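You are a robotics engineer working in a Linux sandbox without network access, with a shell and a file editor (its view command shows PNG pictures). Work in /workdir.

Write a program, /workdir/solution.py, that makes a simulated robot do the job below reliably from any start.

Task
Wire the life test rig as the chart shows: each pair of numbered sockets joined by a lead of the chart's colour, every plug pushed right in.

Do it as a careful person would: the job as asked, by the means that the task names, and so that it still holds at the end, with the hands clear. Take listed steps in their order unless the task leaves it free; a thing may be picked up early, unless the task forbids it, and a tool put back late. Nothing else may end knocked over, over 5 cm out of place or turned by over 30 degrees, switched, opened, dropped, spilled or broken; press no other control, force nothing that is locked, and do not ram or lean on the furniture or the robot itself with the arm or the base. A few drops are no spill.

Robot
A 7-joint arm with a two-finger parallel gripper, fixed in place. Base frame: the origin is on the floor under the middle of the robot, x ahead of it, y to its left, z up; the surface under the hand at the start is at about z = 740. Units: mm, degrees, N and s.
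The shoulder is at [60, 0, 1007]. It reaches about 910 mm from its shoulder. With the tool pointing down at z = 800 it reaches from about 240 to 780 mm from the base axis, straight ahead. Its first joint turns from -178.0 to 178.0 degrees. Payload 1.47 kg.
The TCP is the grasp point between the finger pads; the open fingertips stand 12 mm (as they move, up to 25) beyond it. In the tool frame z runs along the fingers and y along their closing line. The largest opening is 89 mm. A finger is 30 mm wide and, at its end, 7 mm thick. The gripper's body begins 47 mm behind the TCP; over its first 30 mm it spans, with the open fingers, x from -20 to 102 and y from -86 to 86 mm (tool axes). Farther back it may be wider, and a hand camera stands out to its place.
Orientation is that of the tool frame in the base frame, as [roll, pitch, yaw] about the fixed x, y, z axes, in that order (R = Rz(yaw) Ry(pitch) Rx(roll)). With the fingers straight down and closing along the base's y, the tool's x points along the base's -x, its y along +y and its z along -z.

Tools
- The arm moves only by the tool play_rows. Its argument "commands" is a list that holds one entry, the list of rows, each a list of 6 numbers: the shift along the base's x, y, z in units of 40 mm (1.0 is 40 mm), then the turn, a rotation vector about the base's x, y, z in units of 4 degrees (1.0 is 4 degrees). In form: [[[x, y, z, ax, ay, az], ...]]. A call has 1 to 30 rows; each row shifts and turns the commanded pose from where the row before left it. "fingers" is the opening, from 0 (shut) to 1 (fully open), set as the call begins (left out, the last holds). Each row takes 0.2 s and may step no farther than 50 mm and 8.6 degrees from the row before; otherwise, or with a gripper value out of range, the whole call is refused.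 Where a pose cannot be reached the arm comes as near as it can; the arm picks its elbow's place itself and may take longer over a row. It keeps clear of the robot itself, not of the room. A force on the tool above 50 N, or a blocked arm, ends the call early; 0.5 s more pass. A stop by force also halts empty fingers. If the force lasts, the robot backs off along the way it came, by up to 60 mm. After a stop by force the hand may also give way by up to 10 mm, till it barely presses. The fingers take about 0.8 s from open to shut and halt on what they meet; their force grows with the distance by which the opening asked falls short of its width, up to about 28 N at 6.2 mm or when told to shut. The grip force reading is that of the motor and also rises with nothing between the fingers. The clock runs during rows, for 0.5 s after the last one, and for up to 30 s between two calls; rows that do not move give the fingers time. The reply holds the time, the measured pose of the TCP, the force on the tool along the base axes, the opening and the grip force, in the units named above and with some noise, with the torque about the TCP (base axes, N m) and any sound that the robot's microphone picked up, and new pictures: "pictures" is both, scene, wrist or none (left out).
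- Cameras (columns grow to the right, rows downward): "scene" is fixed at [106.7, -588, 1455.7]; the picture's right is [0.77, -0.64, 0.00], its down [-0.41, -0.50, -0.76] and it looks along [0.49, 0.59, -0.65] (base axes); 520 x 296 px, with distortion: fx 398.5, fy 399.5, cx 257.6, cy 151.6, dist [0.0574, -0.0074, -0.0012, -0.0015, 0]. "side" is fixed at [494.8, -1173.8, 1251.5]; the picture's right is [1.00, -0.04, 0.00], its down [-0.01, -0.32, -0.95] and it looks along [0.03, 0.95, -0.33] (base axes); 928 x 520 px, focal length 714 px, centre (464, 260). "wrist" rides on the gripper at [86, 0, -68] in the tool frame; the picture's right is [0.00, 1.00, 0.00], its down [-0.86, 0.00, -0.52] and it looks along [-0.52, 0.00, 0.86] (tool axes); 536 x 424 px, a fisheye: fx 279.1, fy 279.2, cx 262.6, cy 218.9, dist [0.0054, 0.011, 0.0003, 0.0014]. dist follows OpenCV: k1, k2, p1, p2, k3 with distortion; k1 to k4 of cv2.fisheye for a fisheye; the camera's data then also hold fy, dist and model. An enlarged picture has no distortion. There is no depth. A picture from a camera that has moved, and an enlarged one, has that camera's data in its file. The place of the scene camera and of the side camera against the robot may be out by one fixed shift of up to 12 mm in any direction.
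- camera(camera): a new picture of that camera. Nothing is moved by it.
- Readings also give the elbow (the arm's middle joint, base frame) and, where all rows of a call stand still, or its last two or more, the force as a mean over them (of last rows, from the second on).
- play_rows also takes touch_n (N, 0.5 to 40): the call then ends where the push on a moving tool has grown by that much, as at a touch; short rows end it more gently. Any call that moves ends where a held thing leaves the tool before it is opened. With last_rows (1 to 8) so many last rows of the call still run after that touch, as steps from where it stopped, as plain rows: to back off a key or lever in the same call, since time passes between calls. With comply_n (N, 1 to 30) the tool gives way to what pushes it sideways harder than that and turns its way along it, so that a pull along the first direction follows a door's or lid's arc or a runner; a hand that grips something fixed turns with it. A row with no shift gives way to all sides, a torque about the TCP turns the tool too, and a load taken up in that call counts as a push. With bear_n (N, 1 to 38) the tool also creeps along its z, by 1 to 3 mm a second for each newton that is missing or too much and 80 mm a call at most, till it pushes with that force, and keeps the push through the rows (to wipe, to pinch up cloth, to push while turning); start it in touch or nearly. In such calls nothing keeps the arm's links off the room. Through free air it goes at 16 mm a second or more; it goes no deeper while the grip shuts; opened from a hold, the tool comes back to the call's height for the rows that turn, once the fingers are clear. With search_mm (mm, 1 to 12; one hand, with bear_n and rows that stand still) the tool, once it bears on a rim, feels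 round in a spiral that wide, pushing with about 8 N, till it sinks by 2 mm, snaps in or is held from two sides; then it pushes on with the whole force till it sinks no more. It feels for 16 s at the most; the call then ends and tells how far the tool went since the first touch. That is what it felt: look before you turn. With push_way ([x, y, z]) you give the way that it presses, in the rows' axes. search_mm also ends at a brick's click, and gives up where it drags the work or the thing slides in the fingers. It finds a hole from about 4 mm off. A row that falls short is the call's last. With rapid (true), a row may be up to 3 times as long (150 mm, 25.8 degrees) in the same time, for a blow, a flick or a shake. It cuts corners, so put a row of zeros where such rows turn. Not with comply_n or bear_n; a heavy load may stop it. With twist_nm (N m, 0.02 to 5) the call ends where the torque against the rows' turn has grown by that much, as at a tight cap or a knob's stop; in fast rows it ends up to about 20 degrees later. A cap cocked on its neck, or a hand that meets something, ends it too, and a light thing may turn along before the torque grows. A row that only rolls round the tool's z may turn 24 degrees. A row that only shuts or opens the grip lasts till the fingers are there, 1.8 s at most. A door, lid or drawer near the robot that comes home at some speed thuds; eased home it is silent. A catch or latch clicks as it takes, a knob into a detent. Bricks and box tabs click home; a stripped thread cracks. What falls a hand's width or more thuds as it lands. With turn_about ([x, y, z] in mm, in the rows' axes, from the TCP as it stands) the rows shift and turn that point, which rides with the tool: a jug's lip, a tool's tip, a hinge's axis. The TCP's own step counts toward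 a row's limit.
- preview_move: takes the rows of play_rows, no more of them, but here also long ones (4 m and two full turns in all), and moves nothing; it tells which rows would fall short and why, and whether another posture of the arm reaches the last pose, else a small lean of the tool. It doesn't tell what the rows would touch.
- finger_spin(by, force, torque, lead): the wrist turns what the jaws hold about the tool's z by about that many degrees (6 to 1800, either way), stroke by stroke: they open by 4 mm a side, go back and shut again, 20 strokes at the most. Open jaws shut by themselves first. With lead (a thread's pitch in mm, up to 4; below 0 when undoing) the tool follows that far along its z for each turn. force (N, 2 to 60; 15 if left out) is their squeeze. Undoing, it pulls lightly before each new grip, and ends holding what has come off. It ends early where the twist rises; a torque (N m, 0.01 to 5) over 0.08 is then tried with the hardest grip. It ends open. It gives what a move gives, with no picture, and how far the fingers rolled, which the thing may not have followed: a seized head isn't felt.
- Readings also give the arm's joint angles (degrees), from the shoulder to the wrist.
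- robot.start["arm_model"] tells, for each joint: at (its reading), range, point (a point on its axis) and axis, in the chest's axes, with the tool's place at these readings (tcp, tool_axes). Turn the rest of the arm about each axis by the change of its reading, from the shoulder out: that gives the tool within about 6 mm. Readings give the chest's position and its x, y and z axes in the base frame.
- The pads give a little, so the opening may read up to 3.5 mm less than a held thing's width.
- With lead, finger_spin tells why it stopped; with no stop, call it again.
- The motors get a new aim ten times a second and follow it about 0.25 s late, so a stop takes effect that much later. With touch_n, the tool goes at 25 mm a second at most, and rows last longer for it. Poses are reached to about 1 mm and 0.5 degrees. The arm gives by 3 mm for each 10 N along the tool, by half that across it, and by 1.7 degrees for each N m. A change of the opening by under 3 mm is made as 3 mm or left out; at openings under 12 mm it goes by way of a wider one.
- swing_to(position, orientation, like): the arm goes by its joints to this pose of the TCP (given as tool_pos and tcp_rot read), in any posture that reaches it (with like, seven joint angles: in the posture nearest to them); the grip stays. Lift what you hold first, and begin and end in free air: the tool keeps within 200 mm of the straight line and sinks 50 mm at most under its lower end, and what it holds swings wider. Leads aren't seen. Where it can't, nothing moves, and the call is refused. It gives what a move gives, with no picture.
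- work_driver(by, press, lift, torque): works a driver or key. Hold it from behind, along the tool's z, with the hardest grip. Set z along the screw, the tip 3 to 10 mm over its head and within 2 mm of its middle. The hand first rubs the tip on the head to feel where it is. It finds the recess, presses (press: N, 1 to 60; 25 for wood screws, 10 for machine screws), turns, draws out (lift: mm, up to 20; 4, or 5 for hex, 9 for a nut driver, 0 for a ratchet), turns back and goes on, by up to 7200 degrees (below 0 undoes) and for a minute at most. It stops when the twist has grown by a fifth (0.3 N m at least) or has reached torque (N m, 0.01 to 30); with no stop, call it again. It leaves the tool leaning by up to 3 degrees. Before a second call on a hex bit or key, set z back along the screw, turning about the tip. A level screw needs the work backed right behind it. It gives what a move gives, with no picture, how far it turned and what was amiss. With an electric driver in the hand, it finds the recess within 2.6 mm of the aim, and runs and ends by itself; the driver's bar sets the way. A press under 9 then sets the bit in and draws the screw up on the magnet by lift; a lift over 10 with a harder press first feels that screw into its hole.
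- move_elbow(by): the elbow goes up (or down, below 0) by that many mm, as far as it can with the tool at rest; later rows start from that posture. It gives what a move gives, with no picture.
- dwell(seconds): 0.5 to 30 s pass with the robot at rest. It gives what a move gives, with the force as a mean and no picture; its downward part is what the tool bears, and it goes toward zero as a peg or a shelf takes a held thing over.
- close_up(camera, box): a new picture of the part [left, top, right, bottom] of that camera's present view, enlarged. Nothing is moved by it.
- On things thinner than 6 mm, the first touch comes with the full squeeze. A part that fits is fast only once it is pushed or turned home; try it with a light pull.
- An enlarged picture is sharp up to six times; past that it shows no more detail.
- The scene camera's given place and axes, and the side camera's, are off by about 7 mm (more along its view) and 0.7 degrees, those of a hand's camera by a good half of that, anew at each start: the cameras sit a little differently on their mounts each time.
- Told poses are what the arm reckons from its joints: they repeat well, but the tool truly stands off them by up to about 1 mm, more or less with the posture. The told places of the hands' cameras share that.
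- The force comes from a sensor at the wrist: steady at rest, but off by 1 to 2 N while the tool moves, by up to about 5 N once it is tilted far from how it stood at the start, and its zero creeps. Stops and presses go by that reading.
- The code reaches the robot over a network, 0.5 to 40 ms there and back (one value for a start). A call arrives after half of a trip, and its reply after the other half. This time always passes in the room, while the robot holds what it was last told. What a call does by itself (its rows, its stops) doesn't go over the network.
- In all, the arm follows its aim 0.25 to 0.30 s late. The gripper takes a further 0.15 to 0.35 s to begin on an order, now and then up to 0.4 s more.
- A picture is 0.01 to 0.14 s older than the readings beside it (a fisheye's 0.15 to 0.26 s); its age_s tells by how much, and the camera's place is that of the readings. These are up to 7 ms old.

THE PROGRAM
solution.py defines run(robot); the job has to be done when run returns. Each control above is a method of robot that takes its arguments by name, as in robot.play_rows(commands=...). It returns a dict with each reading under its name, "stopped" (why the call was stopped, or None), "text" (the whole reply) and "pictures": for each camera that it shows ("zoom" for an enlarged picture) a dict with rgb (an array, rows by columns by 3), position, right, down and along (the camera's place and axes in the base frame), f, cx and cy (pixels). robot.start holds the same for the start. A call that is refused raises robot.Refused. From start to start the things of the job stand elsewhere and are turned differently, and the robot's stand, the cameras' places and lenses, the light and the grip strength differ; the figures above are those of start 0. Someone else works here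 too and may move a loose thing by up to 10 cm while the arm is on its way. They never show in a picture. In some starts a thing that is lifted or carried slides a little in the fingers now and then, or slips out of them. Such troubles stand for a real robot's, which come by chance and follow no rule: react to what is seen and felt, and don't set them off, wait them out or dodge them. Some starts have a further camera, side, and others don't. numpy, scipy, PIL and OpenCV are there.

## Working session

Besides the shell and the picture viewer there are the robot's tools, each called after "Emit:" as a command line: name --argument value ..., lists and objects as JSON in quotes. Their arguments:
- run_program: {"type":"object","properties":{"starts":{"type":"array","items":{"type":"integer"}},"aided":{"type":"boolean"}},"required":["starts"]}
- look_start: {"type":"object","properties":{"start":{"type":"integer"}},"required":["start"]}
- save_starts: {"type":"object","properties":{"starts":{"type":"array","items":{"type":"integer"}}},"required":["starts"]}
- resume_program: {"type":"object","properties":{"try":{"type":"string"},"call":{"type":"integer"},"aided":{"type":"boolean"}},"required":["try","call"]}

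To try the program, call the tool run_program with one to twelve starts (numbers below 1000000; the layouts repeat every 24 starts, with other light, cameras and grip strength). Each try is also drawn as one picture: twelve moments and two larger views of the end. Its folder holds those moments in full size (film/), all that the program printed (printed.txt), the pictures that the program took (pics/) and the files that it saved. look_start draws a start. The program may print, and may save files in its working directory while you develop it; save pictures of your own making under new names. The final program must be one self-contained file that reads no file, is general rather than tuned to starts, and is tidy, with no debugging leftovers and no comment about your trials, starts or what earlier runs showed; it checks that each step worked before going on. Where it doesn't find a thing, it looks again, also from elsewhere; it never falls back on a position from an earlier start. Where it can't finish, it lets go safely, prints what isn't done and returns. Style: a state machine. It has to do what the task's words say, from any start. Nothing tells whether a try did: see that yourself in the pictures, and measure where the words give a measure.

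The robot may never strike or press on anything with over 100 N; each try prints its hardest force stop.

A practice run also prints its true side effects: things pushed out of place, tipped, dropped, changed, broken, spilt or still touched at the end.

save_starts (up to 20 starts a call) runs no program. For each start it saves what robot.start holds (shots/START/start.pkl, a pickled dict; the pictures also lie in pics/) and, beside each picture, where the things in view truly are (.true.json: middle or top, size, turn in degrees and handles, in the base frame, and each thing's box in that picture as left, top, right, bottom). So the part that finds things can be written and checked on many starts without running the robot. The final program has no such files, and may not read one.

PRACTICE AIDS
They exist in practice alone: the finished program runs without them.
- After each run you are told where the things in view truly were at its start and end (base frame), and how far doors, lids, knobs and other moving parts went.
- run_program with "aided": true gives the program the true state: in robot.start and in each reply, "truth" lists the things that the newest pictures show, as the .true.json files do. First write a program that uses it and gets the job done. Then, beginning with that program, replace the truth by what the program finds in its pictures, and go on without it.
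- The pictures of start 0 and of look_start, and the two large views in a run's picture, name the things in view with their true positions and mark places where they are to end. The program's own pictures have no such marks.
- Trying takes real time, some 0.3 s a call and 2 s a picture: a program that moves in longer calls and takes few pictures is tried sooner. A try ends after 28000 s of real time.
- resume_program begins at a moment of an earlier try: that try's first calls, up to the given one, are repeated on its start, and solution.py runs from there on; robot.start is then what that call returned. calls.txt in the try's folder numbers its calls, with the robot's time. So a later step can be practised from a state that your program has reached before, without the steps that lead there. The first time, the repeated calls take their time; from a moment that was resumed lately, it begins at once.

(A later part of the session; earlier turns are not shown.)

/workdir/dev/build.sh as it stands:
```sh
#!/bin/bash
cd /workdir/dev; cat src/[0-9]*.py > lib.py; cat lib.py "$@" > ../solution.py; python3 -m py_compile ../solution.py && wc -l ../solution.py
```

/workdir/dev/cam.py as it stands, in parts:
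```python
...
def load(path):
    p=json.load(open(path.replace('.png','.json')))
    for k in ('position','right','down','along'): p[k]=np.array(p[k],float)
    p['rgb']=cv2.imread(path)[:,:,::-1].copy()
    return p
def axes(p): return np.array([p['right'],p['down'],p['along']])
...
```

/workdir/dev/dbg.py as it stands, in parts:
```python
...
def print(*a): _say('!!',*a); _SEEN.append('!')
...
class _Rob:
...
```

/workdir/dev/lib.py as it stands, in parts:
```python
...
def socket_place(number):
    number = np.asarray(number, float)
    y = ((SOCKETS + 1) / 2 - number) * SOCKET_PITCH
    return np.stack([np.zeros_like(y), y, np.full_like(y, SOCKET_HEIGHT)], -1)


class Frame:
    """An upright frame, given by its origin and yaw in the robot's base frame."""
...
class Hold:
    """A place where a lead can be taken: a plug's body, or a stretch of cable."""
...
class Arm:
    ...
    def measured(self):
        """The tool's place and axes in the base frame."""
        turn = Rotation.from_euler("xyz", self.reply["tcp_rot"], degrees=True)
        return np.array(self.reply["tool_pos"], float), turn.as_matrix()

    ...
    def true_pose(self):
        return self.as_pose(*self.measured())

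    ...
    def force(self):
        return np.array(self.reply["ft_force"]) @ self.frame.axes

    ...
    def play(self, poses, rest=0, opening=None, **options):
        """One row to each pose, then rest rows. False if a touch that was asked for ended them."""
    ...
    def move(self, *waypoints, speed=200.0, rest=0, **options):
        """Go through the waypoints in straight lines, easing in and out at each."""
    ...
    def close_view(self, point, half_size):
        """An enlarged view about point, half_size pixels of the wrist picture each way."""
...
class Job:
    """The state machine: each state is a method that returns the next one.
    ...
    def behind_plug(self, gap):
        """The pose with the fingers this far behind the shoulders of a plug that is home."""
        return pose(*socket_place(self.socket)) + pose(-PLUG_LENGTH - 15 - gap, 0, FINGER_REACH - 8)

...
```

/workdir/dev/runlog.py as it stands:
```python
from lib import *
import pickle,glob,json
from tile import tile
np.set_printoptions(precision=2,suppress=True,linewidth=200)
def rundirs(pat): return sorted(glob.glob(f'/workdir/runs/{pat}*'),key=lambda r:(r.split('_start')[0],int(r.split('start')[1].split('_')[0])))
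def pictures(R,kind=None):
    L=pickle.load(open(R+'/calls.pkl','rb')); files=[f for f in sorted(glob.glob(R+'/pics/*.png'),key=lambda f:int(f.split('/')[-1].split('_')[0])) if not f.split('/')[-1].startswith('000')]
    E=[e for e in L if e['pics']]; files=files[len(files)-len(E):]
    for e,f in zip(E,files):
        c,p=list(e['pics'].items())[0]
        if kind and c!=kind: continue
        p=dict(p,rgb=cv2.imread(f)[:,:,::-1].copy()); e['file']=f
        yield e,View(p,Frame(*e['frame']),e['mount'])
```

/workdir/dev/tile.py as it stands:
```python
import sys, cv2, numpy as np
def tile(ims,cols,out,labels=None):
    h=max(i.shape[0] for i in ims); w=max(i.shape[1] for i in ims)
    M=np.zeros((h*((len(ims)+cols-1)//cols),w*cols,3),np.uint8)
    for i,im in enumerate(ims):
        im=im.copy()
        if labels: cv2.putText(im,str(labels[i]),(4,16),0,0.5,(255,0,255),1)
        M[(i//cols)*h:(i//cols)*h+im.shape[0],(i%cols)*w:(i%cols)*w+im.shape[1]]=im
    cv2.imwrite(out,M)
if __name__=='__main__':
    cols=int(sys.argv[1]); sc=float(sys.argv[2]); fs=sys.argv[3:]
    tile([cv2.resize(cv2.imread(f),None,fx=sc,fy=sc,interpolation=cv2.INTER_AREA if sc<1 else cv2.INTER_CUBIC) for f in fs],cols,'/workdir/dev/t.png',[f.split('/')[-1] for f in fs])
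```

Emit:
run_program --starts '[1,2,3,4,5,7,12,21]'

```text
start 1: the program ran to its end; ended at 2128 s after 1207 calls; force stops 5, the hardest at 60 N; side effects: none; picture: runs/018_start1/film.png
truly, at the start (base frame, mm): red test lead middle [577.0, 461.0, 743.0]; red plug middle [566.0, 359.0, 746.0], turned -173.0 degrees; red plug middle [612.0, 365.0, 746.0], turned -173.0 degrees; red test lead middle [658.0, -118.0, 743.0]; red plug middle [621.0, -23.0, 746.0], turned 8.0 degrees; red plug middle [667.0, -17.0, 746.0], turned 8.0 degrees; red test lead middle [608.0, -314.0, 743.0]; red plug middle [588.0, -216.0, 746.0], turned -5.0 degrees; red plug middle [634.0, -220.0, 746.0], turned -5.0 degrees; yellow test lead middle [704.0, 422.0, 743.0]; yellow plug middle [653.0, 333.0, 746.0], turned 163.0 degrees; yellow plug middle [697.0, 320.0, 746.0], turned 163.0 degrees; yellow test lead middle [587.0, -52.0, 747.0]; yellow plug middle [579.0, 48.0, 746.0], turned -11.0 degrees; yellow plug middle [625.0, 40.0, 747.0], turned -11.0 degrees; yellow test lead middle [697.0, -259.0, 743.0]
truly, at the end (base frame, mm): red test lead middle [362.0, 46.0, 761.0]; red plug middle [448.0, 107.0, 762.0], turned -133.0 degrees; red plug middle [447.0, -19.0, 762.0], turned -90.0 degrees; red test lead middle [396.0, 260.0, 753.0]; red plug middle [449.0, 149.0, 762.0], turned -91.0 degrees; red plug middle [449.0, 317.0, 762.0], turned -90.0 degrees; red test lead middle [352.0, -126.0, 751.0]; red plug middle [445.0, -61.0, 762.0], turned -90.0 degrees; red plug middle [445.0, -187.0, 762.0], turned -91.0 degrees; yellow test lead middle [350.0, -187.0, 749.0]; yellow plug middle [446.0, -229.0, 762.0], turned -90.0 degrees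; yellow plug middle [447.0, -145.0, 762.0], turned -90.0 degrees; yellow test lead middle [354.0, 132.0, 755.0]; yellow plug middle [449.0, 191.0, 762.0], turned -90.0 degrees; yellow plug middle [446.0, 65.0, 762.0], turned -91.0 degrees; yellow test lead middle [363.0, 22.0, 757.0]
home 12 {'find_cable': 16, 'put_down': 9, 'push_home': 25, 'inspect_plug': 32, 'recover': 21} real 2480 s

start 2: the program ran to its end; ended at 2293 s after 1279 calls; force stops 0; side effects: none; picture: runs/018_start2/film.png
truly, at the start (base frame, mm): red test lead middle [579.0, 447.0, 743.0]; red plug middle [538.0, 354.0, 746.0], turned 169.0 degrees; red plug middle [583.0, 345.0, 746.0], turned 169.0 degrees; red test lead middle [759.0, -122.0, 743.0]; red plug middle [693.0, -50.0, 746.0], turned 38.0 degrees; red plug middle [729.0, -22.0, 746.0], turned 38.0 degrees; red test lead middle [602.0, -282.0, 743.0]; red plug middle [599.0, -180.0, 746.0], turned -11.0 degrees; red plug middle [644.0, -189.0, 746.0], turned -12.0 degrees; yellow test lead middle [682.0, 470.0, 743.0]; yellow plug middle [625.0, 386.0, 746.0], turned 159.0 degrees; yellow plug middle [667.0, 369.0, 746.0], turned 159.0 degrees; yellow test lead middle [599.0, -113.0, 743.0]; yellow plug middle [595.0, -11.0, 746.0], turned -11.0 degrees; yellow plug middle [641.0, -19.0, 746.0], turned -11.0 degrees; yellow test lead middle [707.0, -310.0, 743.0]
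truly, at the end (base frame, mm): red test lead middle [370.0, 18.0, 758.0]; red plug middle [265.0, -14.0, 747.0], turned 137.0 degrees; red plug middle [454.0, -62.0, 762.0], turned -85.0 degrees; red test lead middle [397.0, 194.0, 753.0]; red plug middle [434.0, 104.0, 761.0], turned -83.0 degrees; red plug middle [334.0, 330.0, 746.0], turned 38.0 degrees; red test lead middle [410.0, -143.0, 749.0]; red plug middle [470.0, -160.0, 747.0], turned 97.0 degrees; red plug middle [473.0, -230.0, 762.0], turned -82.0 degrees; yellow test lead middle [345.0, 70.0, 751.0]; yellow plug middle [449.0, 21.0, 762.0], turned -83.0 degrees; yellow plug middle [429.0, 146.0, 761.0], turned -82.0 degrees; yellow test lead middle [365.0, -94.0, 749.0]; yellow plug middle [449.0, -21.0, 761.0], turned -83.0 degrees; yellow plug middle [469.0, -145.0, 762.0], turned -83.0 degrees; yellow test lead middle [442.0, -214.0, 748.0]
home 6 {'find_cable': 3, 'put_down': 3, 'push_home': 61, 'inspect_plug': 55, 'recover': 8} real 2720 s

start 3: the program ran to its end; ended at 2152 s after 1178 calls; force stops 2, the hardest at 57 N; side effects: none; picture: runs/018_start3/film.png
truly, at the start (base frame, mm): red test lead middle [567.0, 423.0, 744.0]; red plug middle [580.0, 321.0, 746.0], turned -160.0 degrees; red plug middle [623.0, 339.0, 747.0], turned -160.0 degrees; red test lead middle [705.0, -141.0, 743.0]; red plug middle [687.0, -40.0, 746.0], turned -3.0 degrees; red plug middle [733.0, -43.0, 746.0], turned -3.0 degrees; red test lead middle [648.0, -309.0, 743.0]; red plug middle [607.0, -216.0, 746.0], turned 11.0 degrees; red plug middle [652.0, -207.0, 746.0], turned 11.0 degrees; yellow test lead middle [607.0, 354.0, 743.0]; yellow plug middle [611.0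, 252.0, 746.0], turned -165.0 degrees; yellow plug middle [655.0, 264.0, 746.0], turned -165.0 degrees; yellow test lead middle [579.0, -144.0, 743.0]; yellow plug middle [587.0, -40.0, 746.0], turned -25.0 degrees; yellow plug middle [629.0, -60.0, 746.0], turned -25.0 degrees; yellow test lead middle [699.0, -370.0, 744.0]
truly, at the end (base frame, mm): red test lead middle [396.0, 177.0, 745.0]; red plug middle [342.0, 324.0, 746.0], turned 19.0 degrees; red plug middle [451.0, 78.0, 761.0], turned -87.0 degrees; red test lead middle [414.0, -22.0, 750.0]; red plug middle [464.0, -90.0, 762.0], turned -87.0 degrees; red plug middle [454.0, 36.0, 761.0], turned -88.0 degrees; red test lead middle [374.0, -198.0, 748.0]; red plug middle [462.0, -132.0, 761.0], turned -87.0 degrees; red plug middle [473.0, -258.0, 762.0], turned -87.0 degrees; yellow test lead middle [379.0, 96.0, 747.0]; yellow plug middle [367.0, 261.0, 751.0], turned -10.0 degrees; yellow plug middle [456.0, -6.0, 761.0], turned -87.0 degrees; yellow test lead middle [370.0, -122.0, 749.0]; yellow plug middle [458.0, -48.0, 761.0], turned -88.0 degrees; yellow plug middle [468.0, -174.0, 762.0], turned -87.0 degrees; yellow test lead middle [437.0, -240.0, 748.0]
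home 9 {'find_cable': 3, 'put_down': 2, 'push_home': 58, 'inspect_plug': 50, 'recover': 6} real 2411 s

start 4: the program ran to its end; ended at 1546 s after 860 calls; force stops 0; side effects: none; picture: runs/018_start4/film.png
truly, at the start (base frame, mm): red test lead middle [600.0, 362.0, 743.0]; red plug middle [603.0, 260.0, 746.0], turned -165.0 degrees; red plug middle [647.0, 271.0, 746.0], turned -165.0 degrees; red test lead middle [731.0, -181.0, 743.0]; red plug middle [679.0, -93.0, 746.0], turned 18.0 degrees; red plug middle [722.0, -79.0, 746.0], turned 18.0 degrees; red test lead middle [647.0, -328.0, 743.0]; red plug middle [580.0, -252.0, 746.0], turned 28.0 degrees; red plug middle [620.0, -230.0, 746.0], turned 28.0 degrees; yellow test lead middle [703.0, 404.0, 743.0]; yellow plug middle [701.0, 302.0, 746.0], turned -168.0 degrees; yellow plug middle [746.0, 312.0, 746.0], turned -168.0 degrees; yellow test lead middle [605.0, -158.0, 743.0]; yellow plug middle [593.0, -57.0, 746.0], turned -6.0 degrees; yellow plug middle [638.0, -62.0, 746.0], turned -6.0 degrees; yellow test lead middle [691.0, -344.0, 744.0]
truly, at the end (base frame, mm): red test lead middle [406.0, -188.0, 749.0]; red plug middle [455.0, -136.0, 762.0], turned -90.0 degrees; red plug middle [455.0, -262.0, 762.0], turned -90.0 degrees; red test lead middle [408.0, 177.0, 745.0]; red plug middle [451.0, 74.0, 761.0], turned -90.0 degrees; red plug middle [359.0, 325.0, 746.0], turned 20.0 degrees; red test lead middle [361.0, -31.0, 750.0]; red plug middle [456.0, 32.0, 762.0], turned -90.0 degrees; red plug middle [453.0, -94.0, 762.0], turned -90.0 degrees; yellow test lead middle [346.0, 65.0, 746.0]; yellow plug middle [451.0, -10.0, 762.0],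 turned -91.0 degrees; yellow plug middle [394.0, 199.0, 746.0], turned -36.0 degrees; yellow test lead middle [361.0, -114.0, 748.0]; yellow plug middle [455.0, -52.0, 762.0], turned -90.0 degrees; yellow plug middle [454.0, -178.0, 762.0], turned -90.0 degrees; yellow test lead middle [421.0, -242.0, 746.0]
home 12 {'find_cable': 2, 'push_home': 32, 'inspect_plug': 36, 'recover': 3} real 1784 s

start 5: the program ran to its end; ended at 52 s after 68 calls; force stops 0; side effects: none; picture: runs/018_start5/film.png
truly, at the start (base frame, mm): red test lead middle [633.0, 430.0, 743.0]; red plug middle [570.0, 350.0, 746.0], turned 154.0 degrees; red plug middle [611.0, 330.0, 746.0], turned 154.0 degrees; red test lead middle [721.0, -130.0, 743.0]; red plug middle [681.0, -44.0, 746.0], turned 22.0 degrees; red plug middle [723.0, -27.0, 746.0], turned 22.0 degrees; red test lead middle [652.0, -352.0, 743.0]; red plug middle [616.0, -257.0, 746.0], turned 8.0 degrees; red plug middle [661.0, -251.0, 746.0], turned 8.0 degrees; yellow test lead middle [704.0, 405.0, 743.0]; yellow plug middle [662.0, 312.0, 746.0], turned 169.0 degrees; yellow plug middle [707.0, 303.0, 746.0], turned 169.0 degrees; yellow test lead middle [588.0, -155.0, 743.0]; yellow plug middle [580.0, -53.0, 746.0], turned -8.0 degrees; yellow plug middle [625.0, -60.0, 746.0], turned -8.0 degrees; yellow test lead middle [796.0, -272.0, 743.0]
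truly, at the end (base frame, mm): red test lead middle [633.0, 430.0, 743.0]; red plug middle [570.0, 350.0, 746.0], turned 154.0 degrees; red plug middle [611.0, 330.0, 746.0], turned 154.0 degrees; red test lead middle [721.0, -130.0, 743.0]; red plug middle [681.0, -44.0, 746.0], turned 22.0 degrees; red plug middle [723.0, -27.0, 746.0], turned 22.0 degrees; red test lead middle [652.0, -352.0, 743.0]; red plug middle [616.0, -257.0, 746.0], turned 8.0 degrees; red plug middle [661.0, -251.0, 746.0], turned 8.0 degrees; yellow test lead middle [704.0, 405.0, 743.0]; yellow plug middle [662.0, 312.0, 746.0], turned 169.0 degrees; yellow plug middle [707.0, 303.0, 746.0], turned 169.0 degrees; yellow test lead middle [588.0, -155.0, 743.0]; yellow plug middle [580.0, -53.0, 746.0], turned -8.0 degrees; yellow plug middle [625.0, -60.0, 746.0], turned -8.0 degrees; yellow test lead middle [796.0, -272.0, 743.0]
home 0 {'recover': 10} real 59 s

start 7: the program ran to its end; ended at 1302 s after 670 calls; force stops 0; side effects: none; picture: runs/018_start7/film.png
truly, at the start (base frame, mm): red test lead middle [606.0, 364.0, 743.0]; red plug middle [585.0, 267.0, 746.0], turned 174.0 degrees; red plug middle [631.0, 263.0, 746.0], turned 175.0 degrees; red test lead middle [601.0, -190.0, 743.0]; red plug middle [564.0, -92.0, 746.0], turned -1.0 degrees; red plug middle [610.0, -93.0, 746.0], turned -1.0 degrees; red test lead middle [578.0, -350.0, 743.0]; red plug middle [588.0, -249.0, 746.0], turned -19.0 degrees; red plug middle [632.0, -263.0, 746.0], turned -18.0 degrees; yellow test lead middle [550.0, 445.0, 743.0]; yellow plug middle [560.0, 343.0, 746.0], turned -161.0 degrees; yellow plug middle [604.0, 358.0, 747.0], turned -161.0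 degrees; yellow test lead middle [610.0, -112.0, 743.0]; yellow plug middle [589.0, -13.0, 746.0], turned -1.0 degrees; yellow plug middle [635.0, -13.0, 746.0], turned -1.0 degrees; yellow test lead middle [747.0, -316.0, 743.0]
truly, at the end (base frame, mm): red test lead middle [374.0, 8.0, 748.0]; red plug middle [338.0, 163.0, 746.0], turned 5.0 degrees; red plug middle [444.0, -90.0, 762.0], turned -89.0 degrees; red test lead middle [353.0, 157.0, 750.0]; red plug middle [441.0, 246.0, 762.0], turned -89.0 degrees; red plug middle [443.0, 78.0, 762.0], turned -89.0 degrees; red test lead middle [354.0, -196.0, 749.0]; red plug middle [447.0, -132.0, 762.0], turned -89.0 degrees; red plug middle [449.0, -258.0, 762.0], turned -89.0 degrees; yellow test lead middle [352.0, -114.0, 749.0]; yellow plug middle [448.0, -174.0, 762.0], turned -89.0 degrees; yellow plug middle [445.0, -48.0, 762.0], turned -89.0 degrees; yellow test lead middle [349.0, 56.0, 750.0]; yellow plug middle [442.0, 120.0, 762.0], turned -89.0 degrees; yellow plug middle [445.0, -6.0, 762.0], turned -89.0 degrees; yellow test lead middle [415.0, -239.0, 748.0]
home 12 {'push_home': 26, 'inspect_plug': 22} real 1497 s

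start 12: the program ran to its end; ended at 1791 s after 964 calls; force stops 0; side effects: lt lead b is still touched; lt lead is still touched; picture: runs/018_start12/film.png
truly, at the start (base frame, mm): red test lead middle [618.0, 439.0, 744.0]; red plug middle [562.0, 354.0, 746.0], turned 159.0 degrees; red plug middle [605.0, 338.0, 746.0], turned 160.0 degrees; red test lead middle [705.0, -126.0, 744.0]; red plug middle [692.0, -20.0, 746.0], turned -2.0 degrees; red plug middle [738.0, -35.0, 746.0], turned -2.0 degrees; red test lead middle [628.0, -253.0, 743.0]; red plug middle [595.0, -157.0, 746.0], turned 6.0 degrees; red plug middle [641.0, -152.0, 746.0], turned 6.0 degrees; yellow test lead middle [647.0, 462.0, 743.0]; yellow plug middle [644.0, 359.0, 747.0], turned -169.0 degrees; yellow plug middle [689.0, 368.0, 746.0], turned -169.0 degrees; yellow test lead middle [678.0, -136.0, 744.0]; yellow plug middle [613.0, -61.0, 746.0], turned 26.0 degrees; yellow plug middle [650.0, -36.0, 747.0], turned 27.0 degrees; yellow test lead middle [747.0, -298.0, 743.0]
truly, at the end (base frame, mm): red test lead middle [393.0, 210.0, 753.0]; red plug middle [439.0, 293.0, 762.0], turned -85.0 degrees; red plug middle [454.0, 125.0, 762.0], turned -85.0 degrees; red test lead middle [355.0, 35.0, 746.0]; red plug middle [463.0, -43.0, 762.0], turned 40.0 degrees; red plug middle [367.0, 187.0, 746.0], turned 168.0 degrees; red test lead middle [520.0, -207.0, 789.0]; red plug middle [640.0, -274.0, 749.0], turned 95.0 degrees; red plug middle [477.0, -210.0, 761.0], turned -82.0 degrees; yellow test lead middle [403.0, 109.0, 748.0]; yellow plug middle [450.0, 167.0, 762.0], turned -85.0 degrees; yellow plug middle [460.0, 41.0, 762.0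], turned -85.0 degrees; yellow test lead middle [123.0, -61.0, 719.0]; yellow plug middle [170.0, -53.0, 589.0], turned 172.0 degrees; yellow plug middle [-18.0, -45.0, 746.0], turned -120.0 degrees; yellow test lead middle [447.0, -192.0, 748.0]
home 8 {'push_home': 40, 'inspect_plug': 36, 'recover': 7} real 3228 s

start 21: the program ran to its end; ended at 1853 s after 1019 calls; force stops 3, the hardest at 62 N; side effects: none; picture: runs/018_start21/film.png
truly, at the start (base frame, mm): red test lead middle [605.0, 522.0, 743.0]; red plug middle [564.0, 429.0, 746.0], turned 169.0 degrees; red plug middle [609.0, 420.0, 746.0], turned 169.0 degrees; red test lead middle [700.0, -59.0, 743.0]; red plug middle [692.0, 43.0, 746.0], turned -9.0 degrees; red plug middle [737.0, 36.0, 746.0], turned -9.0 degrees; red test lead middle [589.0, -210.0, 743.0]; red plug middle [597.0, -109.0, 746.0], turned -17.0 degrees; red plug middle [641.0, -123.0, 746.0], turned -17.0 degrees; yellow test lead middle [692.0, 476.0, 743.0]; yellow plug middle [712.0, 376.0, 746.0], turned -156.0 degrees; yellow plug middle [753.0, 394.0, 746.0], turned -156.0 degrees; yellow test lead middle [575.0, -18.0, 743.0]; yellow plug middle [580.0, 85.0, 746.0], turned -18.0 degrees; yellow plug middle [624.0, 70.0, 746.0], turned -18.0 degrees; yellow test lead middle [720.0, -267.0, 743.0]
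truly, at the end (base frame, mm): red test lead middle [420.0, 83.0, 751.0]; red plug middle [454.0, 139.0, 762.0], turned -87.0 degrees; red plug middle [459.0, 13.0, 762.0], turned -88.0 degrees; red test lead middle [395.0, 293.0, 764.0]; red plug middle [452.0, 181.0, 762.0], turned -88.0 degrees; red plug middle [445.0, 348.0, 762.0], turned -87.0 degrees; red test lead middle [351.0, -96.0, 748.0]; red plug middle [385.0, 33.0, 749.0], turned -34.0 degrees; red plug middle [465.0, -155.0, 762.0], turned -88.0 degrees; yellow test lead middle [359.0, 155.0, 750.0]; yellow plug middle [456.0, 97.0, 762.0], turned -88.0 degrees; yellow plug middle [451.0, 223.0, 762.0], turned -88.0 degrees; yellow test lead middle [353.0, -1.0, 747.0]; yellow plug middle [391.0, 138.0, 746.0], turned -27.0 degrees; yellow plug middle [457.0, -71.0, 762.0], turned -88.0 degrees; yellow test lead middle [415.0, -95.0, 745.0]
home 10 {'find_cable': 12, 'put_down': 8, 'push_home': 22, 'inspect_plug': 20, 'recover': 19} real 2104 s
```

```bash
cd /workdir/runs; head -50 018_start4/trace.txt | cut -c1-170; echo; head -8 018_start5/trace.txt | cut -c1-200; for r in 018*; do echo $r; grep -h '!!' $r/trace.txt | cut -c1-110 | sort | uniq -c; done
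```

```text
#1-4 t=4 find_rig 
#5-16 t=24 calibrate 
#17-19 t=32 touch_table [462.8  10.9 740.1] -0.27 [ 2.  -0.7 -0.3  0.2 -0.4 -0.1]
#20-24 t=42 read_chart 
#25-29 t=47 survey 
#30-33 t=53 choose_link ('yellow', 14, 16) plug [ 203.7 -264. ] h=92 d=0.7 clut=3 top=True roll=0.0
#34-35 t=60 look_closely ('yellow', 14, 16) plug [ 203.2 -264.7] h=92 d=1.3 clut=3 top=False roll=0.0
#36-38 t=66 grasp w=12.8 z=26.5 J [ -22   -2 -116]
#39-41 t=83 carry_lead 
   grip seen [ 8.1 21.4 -1.8] exp [ 6. 20.  0.]
#42-43 t=86 check_grip 
   #46 in row 4: it sank and bears again, or is held from two sides;  | None [9.5, -0.1, 0.3] [-0.5, 0.0, -0.2]
#44-47 t=94 insert 16 depth 10.9 pose [44.7 -0.2  1.  -1.6] J [-27 -12 -43]
   #50 in row 25: the force on the tool changed by as much as was ask | snap  [-3.2, 0.6, 1.8]
#48-52 t=106 push_home 16 depth -12.9 pose [38.5  0.2 -0.2  0.1]
#53-53 t=107 withdraw 
#54-55 t=110 find_second_plug ('yellow', 14, 16) plug [-100.9  -77.5] h=113 d=1.0 clut=0 top=True roll=0.0
#56-57 t=114 look_closely ('yellow', 14, 16) plug [-100.4  -79.7] h=113 d=1.4 clut=0 top=False roll=0.0
#58-60 t=119 grasp w=12.8 z=25.2 J [   9  -23 -124]
#61-62 t=123 bring_plug 
   grip seen [10.9 15.3  0.3] exp [ 6.  18.7  0. ]
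#63-64 t=126 check_grip 
   #67 in row 4: it sank and bears again, or is held from two sides;  | None [12.0, -0.7, 6.3] [-1.3, 0.5, -0.3]
#65-68 t=139 insert 14 depth 14.7 pose [42.1  0.5  0.8 -2.5] J [-10 -19 -36]
   #71 in row 21: the force on the tool changed by as much as was ask | None  [-3.8, 0.5, 1.3]
#69-73 t=150 push_home 14 depth -9.6 pose [39.2 -0.  -0.   0.3]
#74-74 t=151 withdraw 
#75-79 t=158 survey gaps 14:2.0 16:0.5
#80-81 t=161 inspect_plug gaps 14:0.0
#82-87 t=168 survey gaps 14:3.5 16:0.0
#88-89 t=172 inspect_plug gaps 14:0.0
#90-95 t=179 survey gaps 14:1.5 16:0.5
#96-99 t=185 choose_link ('red', 12, 15) plug [180.9 270. ] h=-75 d=0.6 clut=0 top=True roll=0.0
#100-101 t=192 look_closely ('red', 12, 15) plug [180.9 269.9] h=-75 d=1.2 clut=0 top=False roll=0.0
#102-104 t=197 grasp w=12.8 z=26.6 J [30 -5 99]
#105-107 t=212 carry_lead 
   grip seen [ 7.1 20.5  2.7] exp [ 6.  20.1  0. ]
#108-109 t=215 check_grip 
   #112 in row 4: it sank and bears again, or is held from two sides;  | snap [13.2, -0.2, 1.9] [-1.1, 0.4, -1.1]
#110-113 t=225 insert 15 depth 16.7 pose [43.1 -0.2  1.1 -5.4] J [  1 -35 -45]
#114-114 t=226 withdraw 
#115-122 t=236 find_second_plug 
#123-122 t=236 find_cable ('red', 12, 15) CABLE [ -68.  -270.2] h=-59 d=10.2 clut=67 top=False roll=2.0
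#123-128 t=248 look_closely ('red', 12, 15) CABLE [ -74.3 -256.4] h=-74 d=1.9 clut=63 top=False roll=0.0
!! look_closely: the red lead can't be taken where it was seen
#129-130 t=251 recover 
#131-135 t=257 survey gaps 14:3.0 16:-0.5
#136-138 t=264 inspect_plug gaps 14:3.0
   #141 in row 21: the force on the tool changed by as much as was ask | None  [-4.0, 0.3, 0.6]
#139-143 t=274 push_home 14 depth -13.3 pose [39.9  0.1  0.   0.1]

#1-3 t=4 find_rig 
!! find_rig: the row of sockets isn't seen
#4-5 t=6 recover 
#6-10 t=9 find_rig 
!! find_rig: the row of sockets isn't seen
#11-12 t=11 recover 
#13-17 t=14 find_rig 
!! find_rig: the row of sockets isn't seen
018_start1
      1 !! Not done: yellow 10-13, yellow 6-9, blue 1-4
      1 !! carry_lead: stopped in row 15: the held thing left the tool; the commanded pose is now the measured one
      1 !! carry_lead: stopped in row 17: the held thing left the tool; the commanded pose is now the measured one
      4 !! grasp: something is under the fingers
      4 !! grasp: the fingers didn't close on just the red lead
      4 !! look_closely: the blue lead can't be taken where it was seen
      2 !! push_home: stopped in row 2: the held thing left the tool; the commanded pose is now the measured one
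      1 !! put_down: stopped in row 10: the force on the tool passed its limit at 56 N (the readings are from after th
      1 !! put_down: stopped in row 15: the force on the tool passed its limit at 56 N (the readings are from after th
      1 !! put_down: stopped in row 6: the force on the tool passed its limit at 60 N (the readings are from after the
      1 !! put_down: stopped in row 7: the force on the tool passed its limit at 55 N (the readings are from after the
      1 !! put_down: stopped in row 7: the force on the tool passed its limit at 56 N (the readings are from after the
018_start12
      1 !! Not done: red 12-15, yellow 10-13, red 8-11, blue 1-4
      1 !! carry_lead: stopped in row 17: the held thing left the tool; the commanded pose is now the measured one
      2 !! carry_lead: stopped in row 18: the held thing left the tool; the commanded pose is now the measured one
      2 !! carry_lead: stopped in row 19: the held thing left the tool; the commanded pose is now the measured one
      2 !! look_closely: the yellow lead can't be taken where it was seen
018_start2
      1 !! Not done: red 12-15, yellow 10-13, red 8-11, yellow 6-9, red 3-7, green 2-5
      1 !! carry_lead: stopped in row 15: the held thing left the tool; the commanded pose is now the measured one
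      1 !! carry_lead: stopped in row 16: the held thing left the tool; the commanded pose is now the measured one
      2 !! carry_lead: stopped in row 17: the held thing left the tool; the commanded pose is now the measured one
      4 !! push_home: stopped in row 2: the held thing left the tool; the commanded pose is now the measured one
018_start21
      1 !! Not done: yellow 14-16, red 12-15, yellow 10-13, blue 1-4
      3 !! grasp: something is under the fingers
      5 !! look_closely: the blue lead can't be taken where it was seen
      5 !! look_closely: the red lead can't be taken where it was seen
      2 !! look_closely: the yellow lead can't be taken where it was seen
      1 !! push_home: stopped in row 2: the held thing left the tool; the commanded pose is now the measured one
      1 !! put_down: stopped in row 14: the force on the tool passed its limit at 55 N (the readings are from after th
      1 !! put_down: stopped in row 6: the force on the tool passed its limit at 62 N (the readings are from after the
      1 !! put_down: stopped in row 8: the force on the tool passed its limit at 56 N (the readings are from after the
018_start3
      1 !! Not done: red 12-15, yellow 10-13, red 8-11, yellow 6-9, red 3-7
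      1 !! grasp: something is under the fingers
      3 !! push_home: stopped in row 2: the held thing left the tool; the commanded pose is now the measured one
      1 !! put_down: stopped in row 18: the force on the tool passed its limit at 53 N (the readings are from after th
      1 !! put_down: stopped in row 5: the force on the tool passed its limit at 57 N (the readings are from after the
018_start4
      1 !! Not done: yellow 6-9, red 3-7
      1 !! grasp: something is under the fingers
      1 !! look_closely: the red lead can't be taken where it was seen
      1 !! push_home: stopped in row 2: the held thing left the tool; the commanded pose is now the measured one
018_start5
      1 !! Not done: nothing is wired, as the rig or its chart couldn't be made out.
     10 !! find_rig: the row of sockets isn't seen
018_start7
      1 !! Not done: red 8-11, green 2-5
```

View /workdir/runs/018_start12/film.png

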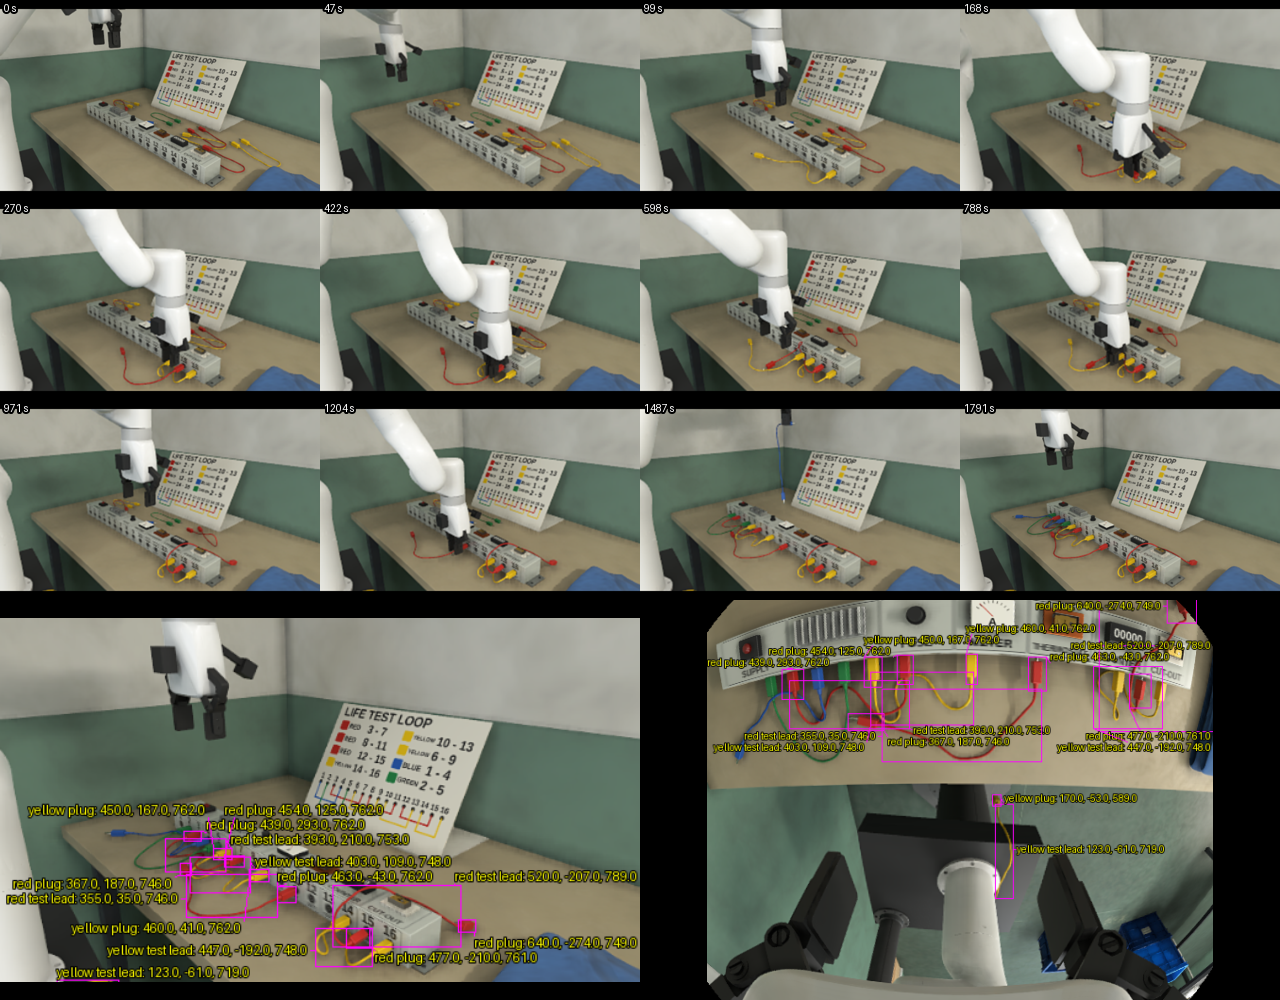

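```bash
cd /workdir/runs; grep -vE "survey|inspect_plug|push_home|withdraw|much as was ask|recover|check_grip|bring_plug|sank" 018_start12/trace.txt | cut -c1-135 | head -60
```

```text
#1-4 t=3 find_rig 
#5-16 t=24 calibrate 
#17-19 t=32 touch_table [465.3  64.  740.1] 5.07 [ 5.6  0.9 -1.6  0.2  0.7  0.2]
#20-24 t=42 read_chart 
#30-33 t=53 choose_link ('yellow', 14, 16) plug [ 248.9 -289.7] h=75 d=0.8 clut=0 top=True roll=0.0
#34-35 t=60 look_closely ('yellow', 14, 16) plug [ 249.3 -290.3] h=76 d=1.4 clut=0 top=False roll=0.0
#36-38 t=65 grasp w=12.8 z=26.0 J [-16  -2 -99]
#39-41 t=82 carry_lead 
   grip seen [ 6.7 19.6  2.5] exp [ 6.  19.5  0. ]
#44-47 t=95 insert 16 depth 17.0 pose [41.3 -0.1  1.3 -3.4] J [-13 -18 -42]
#49-51 t=100 find_second_plug ('yellow', 14, 16) plug [-98.9 -74.7] h=113 d=1.0 clut=0 top=True roll=0.0
#52-53 t=105 look_closely ('yellow', 14, 16) plug [-97.7 -76.1] h=112 d=1.4 clut=0 top=False roll=0.0
#54-56 t=110 grasp w=12.8 z=25.4 J [  56  -63 -116]
   grip seen [ 7.7 19.   1.9] exp [ 6.  18.9  0. ]
#61-64 t=126 insert 14 depth 17.2 pose [41.2 -0.1  0.8 -1.4] J [ 23 -45 -45]
#71-74 t=139 choose_link ('red', 12, 15) plug [ 155.9 -237.2] h=91 d=0.4 clut=75 top=True roll=0.0
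#75-76 t=146 look_closely ('red', 12, 15) plug [ 156.  -237.9] h=91 d=1.3 clut=63 top=False roll=0.0
#77-79 t=151 grasp w=12.8 z=29.7 J [ -14   -3 -113]
#80-82 t=168 carry_lead 
   grip seen [ 6.8 24.6  4.7] exp [ 6.  23.2  0. ]
#85-88 t=180 insert 15 depth 11.7 pose [46.7 -0.5  0.9 -3.6] J [-18  -9 -33]
#248-251 t=466 choose_link ('red', 8, 11) plug [-74.1 -60.7] h=67 d=1.6 clut=0 top=False roll=0.0
#252-253 t=474 look_closely ('red', 8, 11) plug [-73.3 -60.5] h=67 d=1.4 clut=0 top=False roll=0.0
#254-256 t=479 grasp w=12.8 z=25.6 J [  4  -6 -74]
   #257 in row 18: the held thing left the tool; the commanded pose is | thud  [0.1, -0.4, 0.0]
#257-257 t=483 carry_lead 
!! carry_lead: stopped in row 18: the held thing left the tool; the commanded pose is now the measured one
#265-268 t=499 choose_link ('red', 8, 11) plug [-26.2 -69.2] h=42 d=2.0 clut=0 top=False roll=-12.0
#269-270 t=506 look_closely ('red', 8, 11) plug [-25.9 -70.8] h=40 d=1.4 clut=0 top=False roll=-12.0
#271-273 t=511 grasp w=13.7 z=30.1 J [  3  -5 -17]
   #274 in row 17: the held thing left the tool; the commanded pose is | thud  [-0.3, -0.5, -0.1]
#274-274 t=515 carry_lead 
!! carry_lead: stopped in row 17: the held thing left the tool; the commanded pose is now the measured one
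#283-286 t=530 choose_link ('yellow', 10, 13) plug [ 178.2 -121.3] h=111 d=0.9 clut=0 top=False roll=0.0
#287-288 t=539 look_closely ('yellow', 10, 13) plug [ 178.9 -122.6] h=112 d=1.4 clut=0 top=False roll=0.0
#289-291 t=544 grasp w=13.2 z=27.1 J [  -6    2 -120]
#292-295 t=562 carry_lead 
   grip seen [ 6.8 19.5 -3.6] exp [ 6.  20.6  0. ]
#298-301 t=576 insert 13 depth 10.7 pose [43.3 -0.5  0.1 -2.6] J [ -5 -12 -24]
#461-464 t=855 choose_link ('yellow', 6, 9) plug [-71.7  24.1] h=66 d=1.1 clut=0 top=False roll=0.0
#465-466 t=863 look_closely ('yellow', 6, 9) plug [-71.3  24.5] h=66 d=1.3 clut=0 top=False roll=0.0
#467-469 t=868 grasp w=12.8 z=25.4 J [  8   5 -58]
   #470 in row 18: the held thing left the tool; the commanded pose is | thud, thud  [0.3, -0.6, 0.4]
#470-470 t=872 carry_lead 
!! carry_lead: stopped in row 18: the held thing left the tool; the commanded pose is now the measured one
#479-482 t=890 choose_link ('red', 8, 11) plug [ -91.1 -111. ] h=156 d=2.7 clut=0 top=False roll=0.0
#483-484 t=899 look_closely ('red', 8, 11) plug [ -91.7 -113.7] h=162 d=1.3 clut=0 top=False roll=0.0
#485-487 t=906 grasp w=13.2 z=25.2 J [  78  -96 -137]
   #488 in row 19: the held thing left the tool; the commanded pose is | thud  [0.3, -0.3, 0.8]
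#488-488 t=910 carry_lead 
!! carry_lead: stopped in row 19: the held thing left the tool; the commanded pose is now the measured one
#497-500 t=928 choose_link ('red', 8, 11) plug [ -66.2 -122.7] h=-15 d=2.8 clut=0 top=False roll=0.0
#501-502 t=935 look_closely ('red', 8, 11) plug [ -66.6 -126. ] h=-21 d=1.5 clut=0 top=False roll=0.0
#503-505 t=940 grasp w=13.2 z=25.4 J [  7 -17   3]
   #506 in row 19: the held thing left the tool; the commanded pose is | thud  [-0.2, -0.6, 0.7]
#506-506 t=944 carry_lead 
!! carry_lead: stopped in row 19: the held thing left the tool; the commanded pose is now the measured one
#514-517 t=958 choose_link ('yellow', 6, 9) plug [-215.8 -115.8] h=-21 d=2.3 clut=0 top=False roll=0.0
#518-519 t=965 look_closely 
!! look_closely: the yellow lead can't be taken where it was seen
```

```bash
cd /workdir/dev; cat > pic.py <<'E'
from runlog import *
import sys
# pic.py scale cols run:call ...
ims=[];lab=[]
for a in sys.argv[3:]:
    r,*ns=a.split(':'); R=rundirs(r)[0]; P={e['n']:(e,v) for e,v in pictures(R)}
    for n in ns:
        k=min((k for k in P if k>=int(n)),default=max(P)); im=P[k][1].rgb[:,:,::-1]
        ims.append(cv2.resize(im,None,fx=float(sys.argv[1]),fy=float(sys.argv[1]),interpolation=cv2.INTER_CUBIC)); lab.append(f'{r[-7:]} #{k} {P[k][0]["state"]}')
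tile(ims,int(sys.argv[2]),'t.png',lab)
E
python3 pic.py 1 3 018_start4:64:83:87:116:137 018_start5:3
```

```text
(no output)
```

View /workdir/dev/t.png

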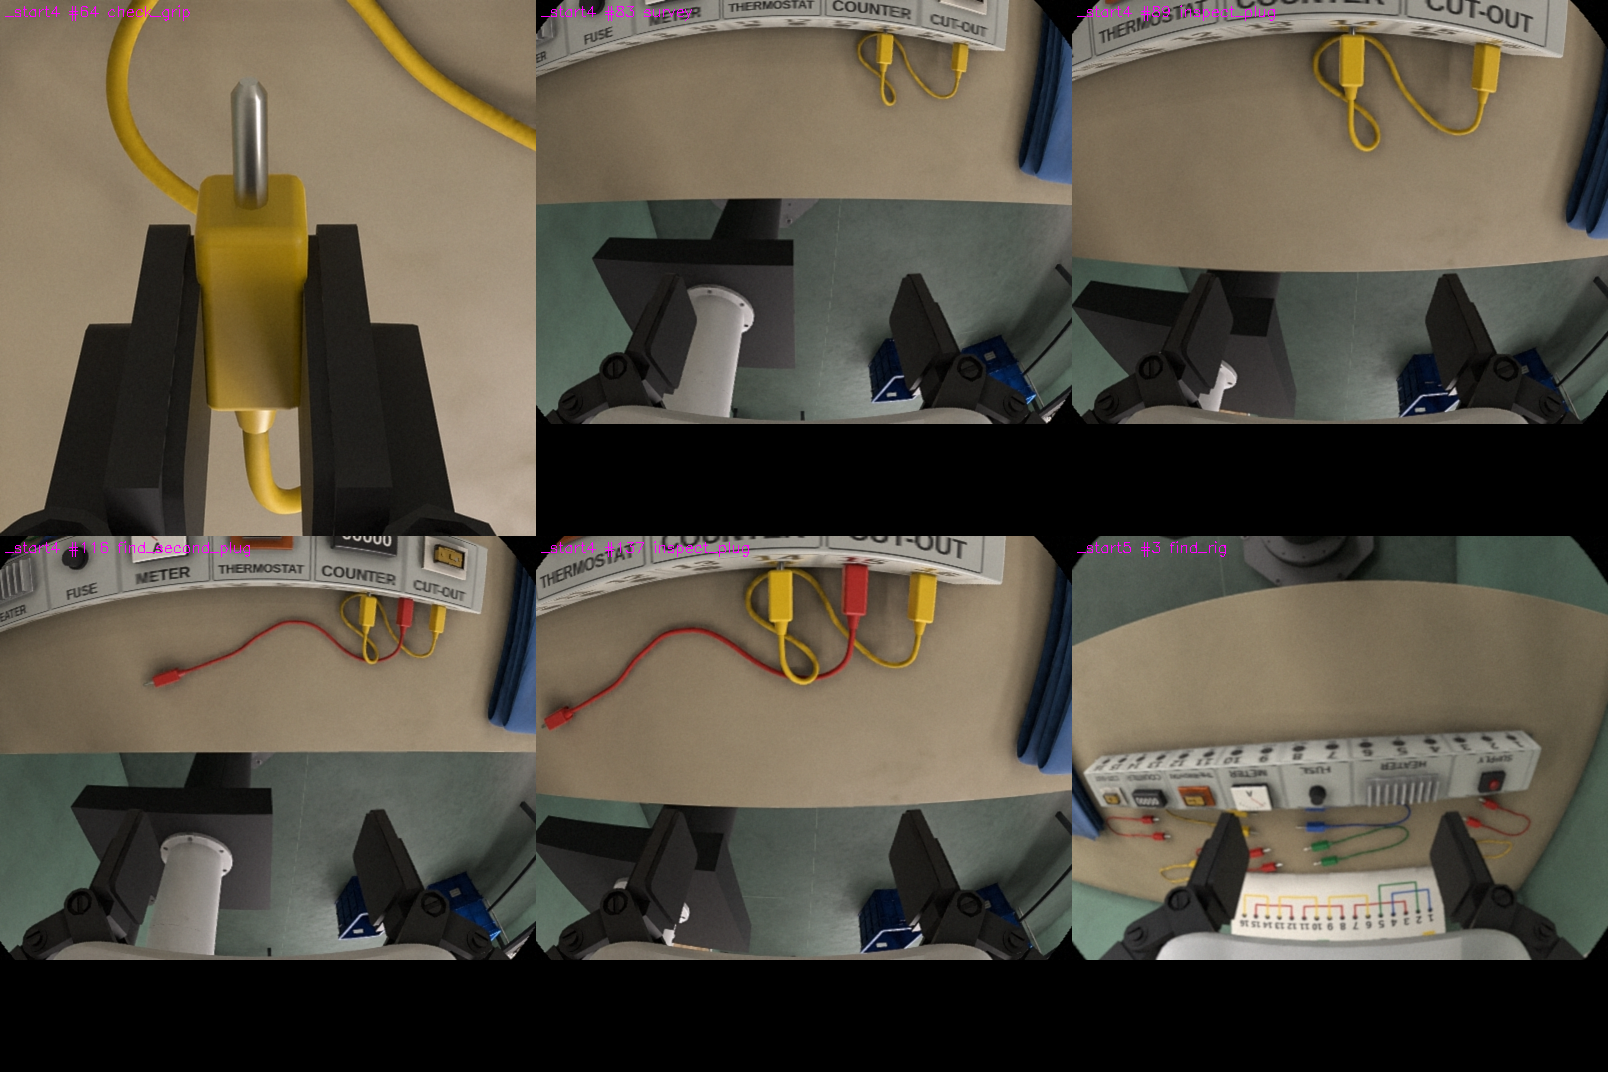

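```bash
cd /workdir/dev; grep -A12 "insert 9 " ../runs/018_start4/trace.txt | cut -c1-150 | head -16; cat > mkres.py <<'E'
import sys,pickle,numpy as np
from collections import Counter
R,n=sys.argv[1],int(sys.argv[2])
e=[e for e in pickle.load(open(f'/workdir/runs/{R}/calls.pkl','rb')) if e['n']==n][0]
st=pickle.load(open(f'/workdir/shots/{int(R.split("start")[1])%24}/start.pkl','rb'))
w={k:(v.tolist() if hasattr(v,'tolist') else v) for k,v in st['pictures']['wrist'].items() if k!='rgb'}; w['rgb']=None
np.set_printoptions(precision=6,legacy='1.25')
print(f'''
from numpy import array
def resumed(robot):
    rob=_Rob(robot); real=robot.start; rob.n={n}
    rob.start=dict(real,arm_model={st['arm_model']},pictures=dict(wrist={w}),tool_pos={st['tool_pos']},tcp_rot={st['tcp_rot']})
    job=Job(rob); rob.job=job; a=job.arm; a.reply=real; a.aim=a.measured()
    a.frame=Frame({e['frame'][0]!r},{e['frame'][1]}); a.mount={e['mount']!r}''')
for k,v in e['job'].items(): print(f'    job.{k}={v!r}')
print(f"    job.hold=Hold(**{e['hold']!r})" if e['hold'] else '    job.hold=None')
print('    return job')
E
cat > t_push.py <<'E'
def run(robot):
    np.set_printoptions(precision=1)
    job=resumed(robot); arm=job.arm; S=socket_place(job.socket)
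    def st(t):
        r=arm.reply; _print(t,'tcp',arm.true_pose[:3]-job.behind_plug(0)[:3],'ang',arm.true_pose[3:],'f',arm.force,'w',arm.width,r['grip_force'],r.get('heard') or '',(r['stopped'] or '')[15:50])
    ex=arm.frame.axes[:,0].tolist()
    arm.move(job.behind_plug(16),speed=50); arm.play([],rest=3,opening=8); st('behind')
    arm.close_view(S-[30,0,0],90)
    for g in (8,5,2,-1,-4,-7,-10,-13,-16,-19):
        arm.move(job.behind_plug(g),speed=15,rest=2); st(g)
        if arm.force[0]<-36 or arm.heard_snap: break
    arm.close_view(S-[30,0,0],90)
    arm.move(job.behind_plug(7),speed=30,rest=1)
    arm.play([],rest=20,bear_n=36,push_way=ex); st('bear')
    arm.move(job.behind_plug(7),speed=30,rest=1)
    arm.play([],rest=4,bear_n=36,search_mm=1,push_way=ex); st('search')
    arm.close_view(S-[30,0,0],90)
E
```

```text
#455-458 t=834 insert 9 depth 12.3 pose [43.  -0.1 -0.  -5.5] J [ 42 -42  -9]
   #461 in row 20: the force on the tool changed by as much as was ask | None  [-4.1, 0.0, 1.4]
#459-463 t=844 push_home 9 depth -12.4 pose [39.9  0.1 -0.1  0.2]
#464-464 t=846 withdraw 
#465-469 t=853 survey gaps 8:0.5 9:3.0 10:0.0 11:2.0 12:0.5 13:1.0 14:2.0 15:0.5 16:0.0
#470-472 t=858 inspect_plug gaps 9:4.0
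   #475 in row 20: the force on the tool changed by as much as was ask | None  [-3.7, 0.4, 0.3]
#473-477 t=868 push_home 9 depth -12.5 pose [39.4 -0.  -0.1  0.1]
#478-478 t=870 withdraw 
#479-484 t=877 survey gaps 8:0.5 9:4.0 10:0.0 11:2.0 12:0.0 13:0.0 14:4.0 15:0.5 16:0.0
#485-487 t=882 inspect_plug gaps 9:4.0
   #490 in row 20: the force on the tool changed by as much as was ask | None  [-4.1, -0.7, 0.0]
#488-492 t=892 push_home 9 depth -12.1 pose [39.8 -0.1  0.   0.2]
```

```bash
cd /workdir/dev; python3 mkres.py 018_start4 458 > res.py; ./build.sh dbg.py res.py t_push.py
```

```text
1266 ../solution.py
```

Emit:
resume_program --try "018_start4" --call 458

```text
start 4: the program ran to its end; ended at 874 s after 18 calls; force stops 0; side effects: lt lead a is still touched; lt lead is still touched; picture: runs/019_start4/film.png
truly, at the start (base frame, mm): red test lead middle [600.0, 362.0, 743.0]; red plug middle [603.0, 260.0, 746.0], turned -165.0 degrees; red plug middle [647.0, 271.0, 746.0], turned -165.0 degrees; red test lead middle [731.0, -181.0, 743.0]; red plug middle [679.0, -93.0, 746.0], turned 18.0 degrees; red plug middle [722.0, -79.0, 746.0], turned 18.0 degrees; red test lead middle [647.0, -328.0, 743.0]; red plug middle [580.0, -252.0, 746.0], turned 28.0 degrees; red plug middle [620.0, -230.0, 746.0], turned 28.0 degrees; yellow test lead middle [703.0, 404.0, 743.0]; yellow plug middle [701.0, 302.0, 746.0], turned -168.0 degrees; yellow plug middle [746.0, 312.0, 746.0], turned -168.0 degrees; yellow test lead middle [605.0, -158.0, 743.0]; yellow plug middle [593.0, -57.0, 746.0], turned -6.0 degrees; yellow plug middle [638.0, -62.0, 746.0], turned -6.0 degrees; yellow test lead middle [691.0, -344.0, 744.0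]
truly, at the end (base frame, mm): red test lead middle [406.0, -188.0, 749.0]; red plug middle [455.0, -136.0, 762.0], turned -90.0 degrees; red plug middle [455.0, -262.0, 762.0], turned -90.0 degrees; red test lead middle [729.0, -182.0, 743.0]; red plug middle [679.0, -93.0, 746.0], turned 18.0 degrees; red plug middle [722.0, -79.0, 746.0], turned 18.0 degrees; red test lead middle [361.0, -31.0, 749.0]; red plug middle [456.0, 32.0, 762.0], turned -90.0 degrees; red plug middle [453.0, -94.0, 762.0], turned -90.0 degrees; yellow test lead middle [347.0, 69.0, 746.0]; yellow plug middle [453.0, -10.0, 762.0], turned -91.0 degrees; yellow plug middle [377.0, 215.0, 746.0], turned -22.0 degrees; yellow test lead middle [361.0, -114.0, 748.0]; yellow plug middle [455.0, -52.0, 762.0], turned -90.0 degrees; yellow plug middle [454.0, -178.0, 762.0], turned -90.0 degrees; yellow test lead middle [421.0, -242.0, 746.0]
behind tcp [-15.2  -0.1   0. ] ang [ 0.1 -0.1  0.2] f [ 0.3  0.4 -1.1] w 8.0 0.1  
8 tcp [-8.3  0.2 -0.2] ang [ 0.1 -0.1  0.1] f [ 0.3  0.  -0.7] w 8.0 0.0  
5 tcp [-5.2 -0.3 -0.2] ang [ 0.1 -0.1  0.2] f [ 0.3  0.1 -0.7] w 8.0 0.1  
2 tcp [-4.6 -0.1 -1.4] ang [-0.  -0.1 -0.2] f [-3.4 -0.1 -0.8] w 8.0 0.3  
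-1 tcp [-4.4  0.1 -1.9] ang [-0.1 -0.1 -0.6] f [-8.3 -0.8  0.3] w 8.0 0.0  
-4 tcp [-4.1 -0.3 -2.6] ang [ 0.1 -0.1 -0.8] f [-13.8   0.4   1.2] w 8.0 0.2  
-7 tcp [-4.1 -0.1 -3.3] ang [-0.  -0.1 -1.2] f [-19.3   0.3   3.8] w 8.0 0.0  
-10 tcp [-4.  -0.1 -3.2] ang [-0.  -0.1 -1.4] f [-26.4  -0.2   9.9] w 8.0 0.2  
-13 tcp [-3.9 -0.1 -3.2] ang [-0.  -0.1 -1.7] f [-34.5   0.2  15.1] w 8.0 0.1  
-16 tcp [-3.8 -0.2 -3.2] ang [ 0.1 -0.  -1.9] f [-39.1   1.2  18.1] w 8.0 0.4  
bear tcp [-3.8 -0.2 -2. ] ang [-0.  -0.1 -1.7] f [-35.9   0.2  17.9] w 8.8 2.1  
search tcp [-2.9  0.3 -1.6] ang [-0.1 -1.6 -0.6] f [-6.8 -0.7 -1.8] w 8.4 0.7
```

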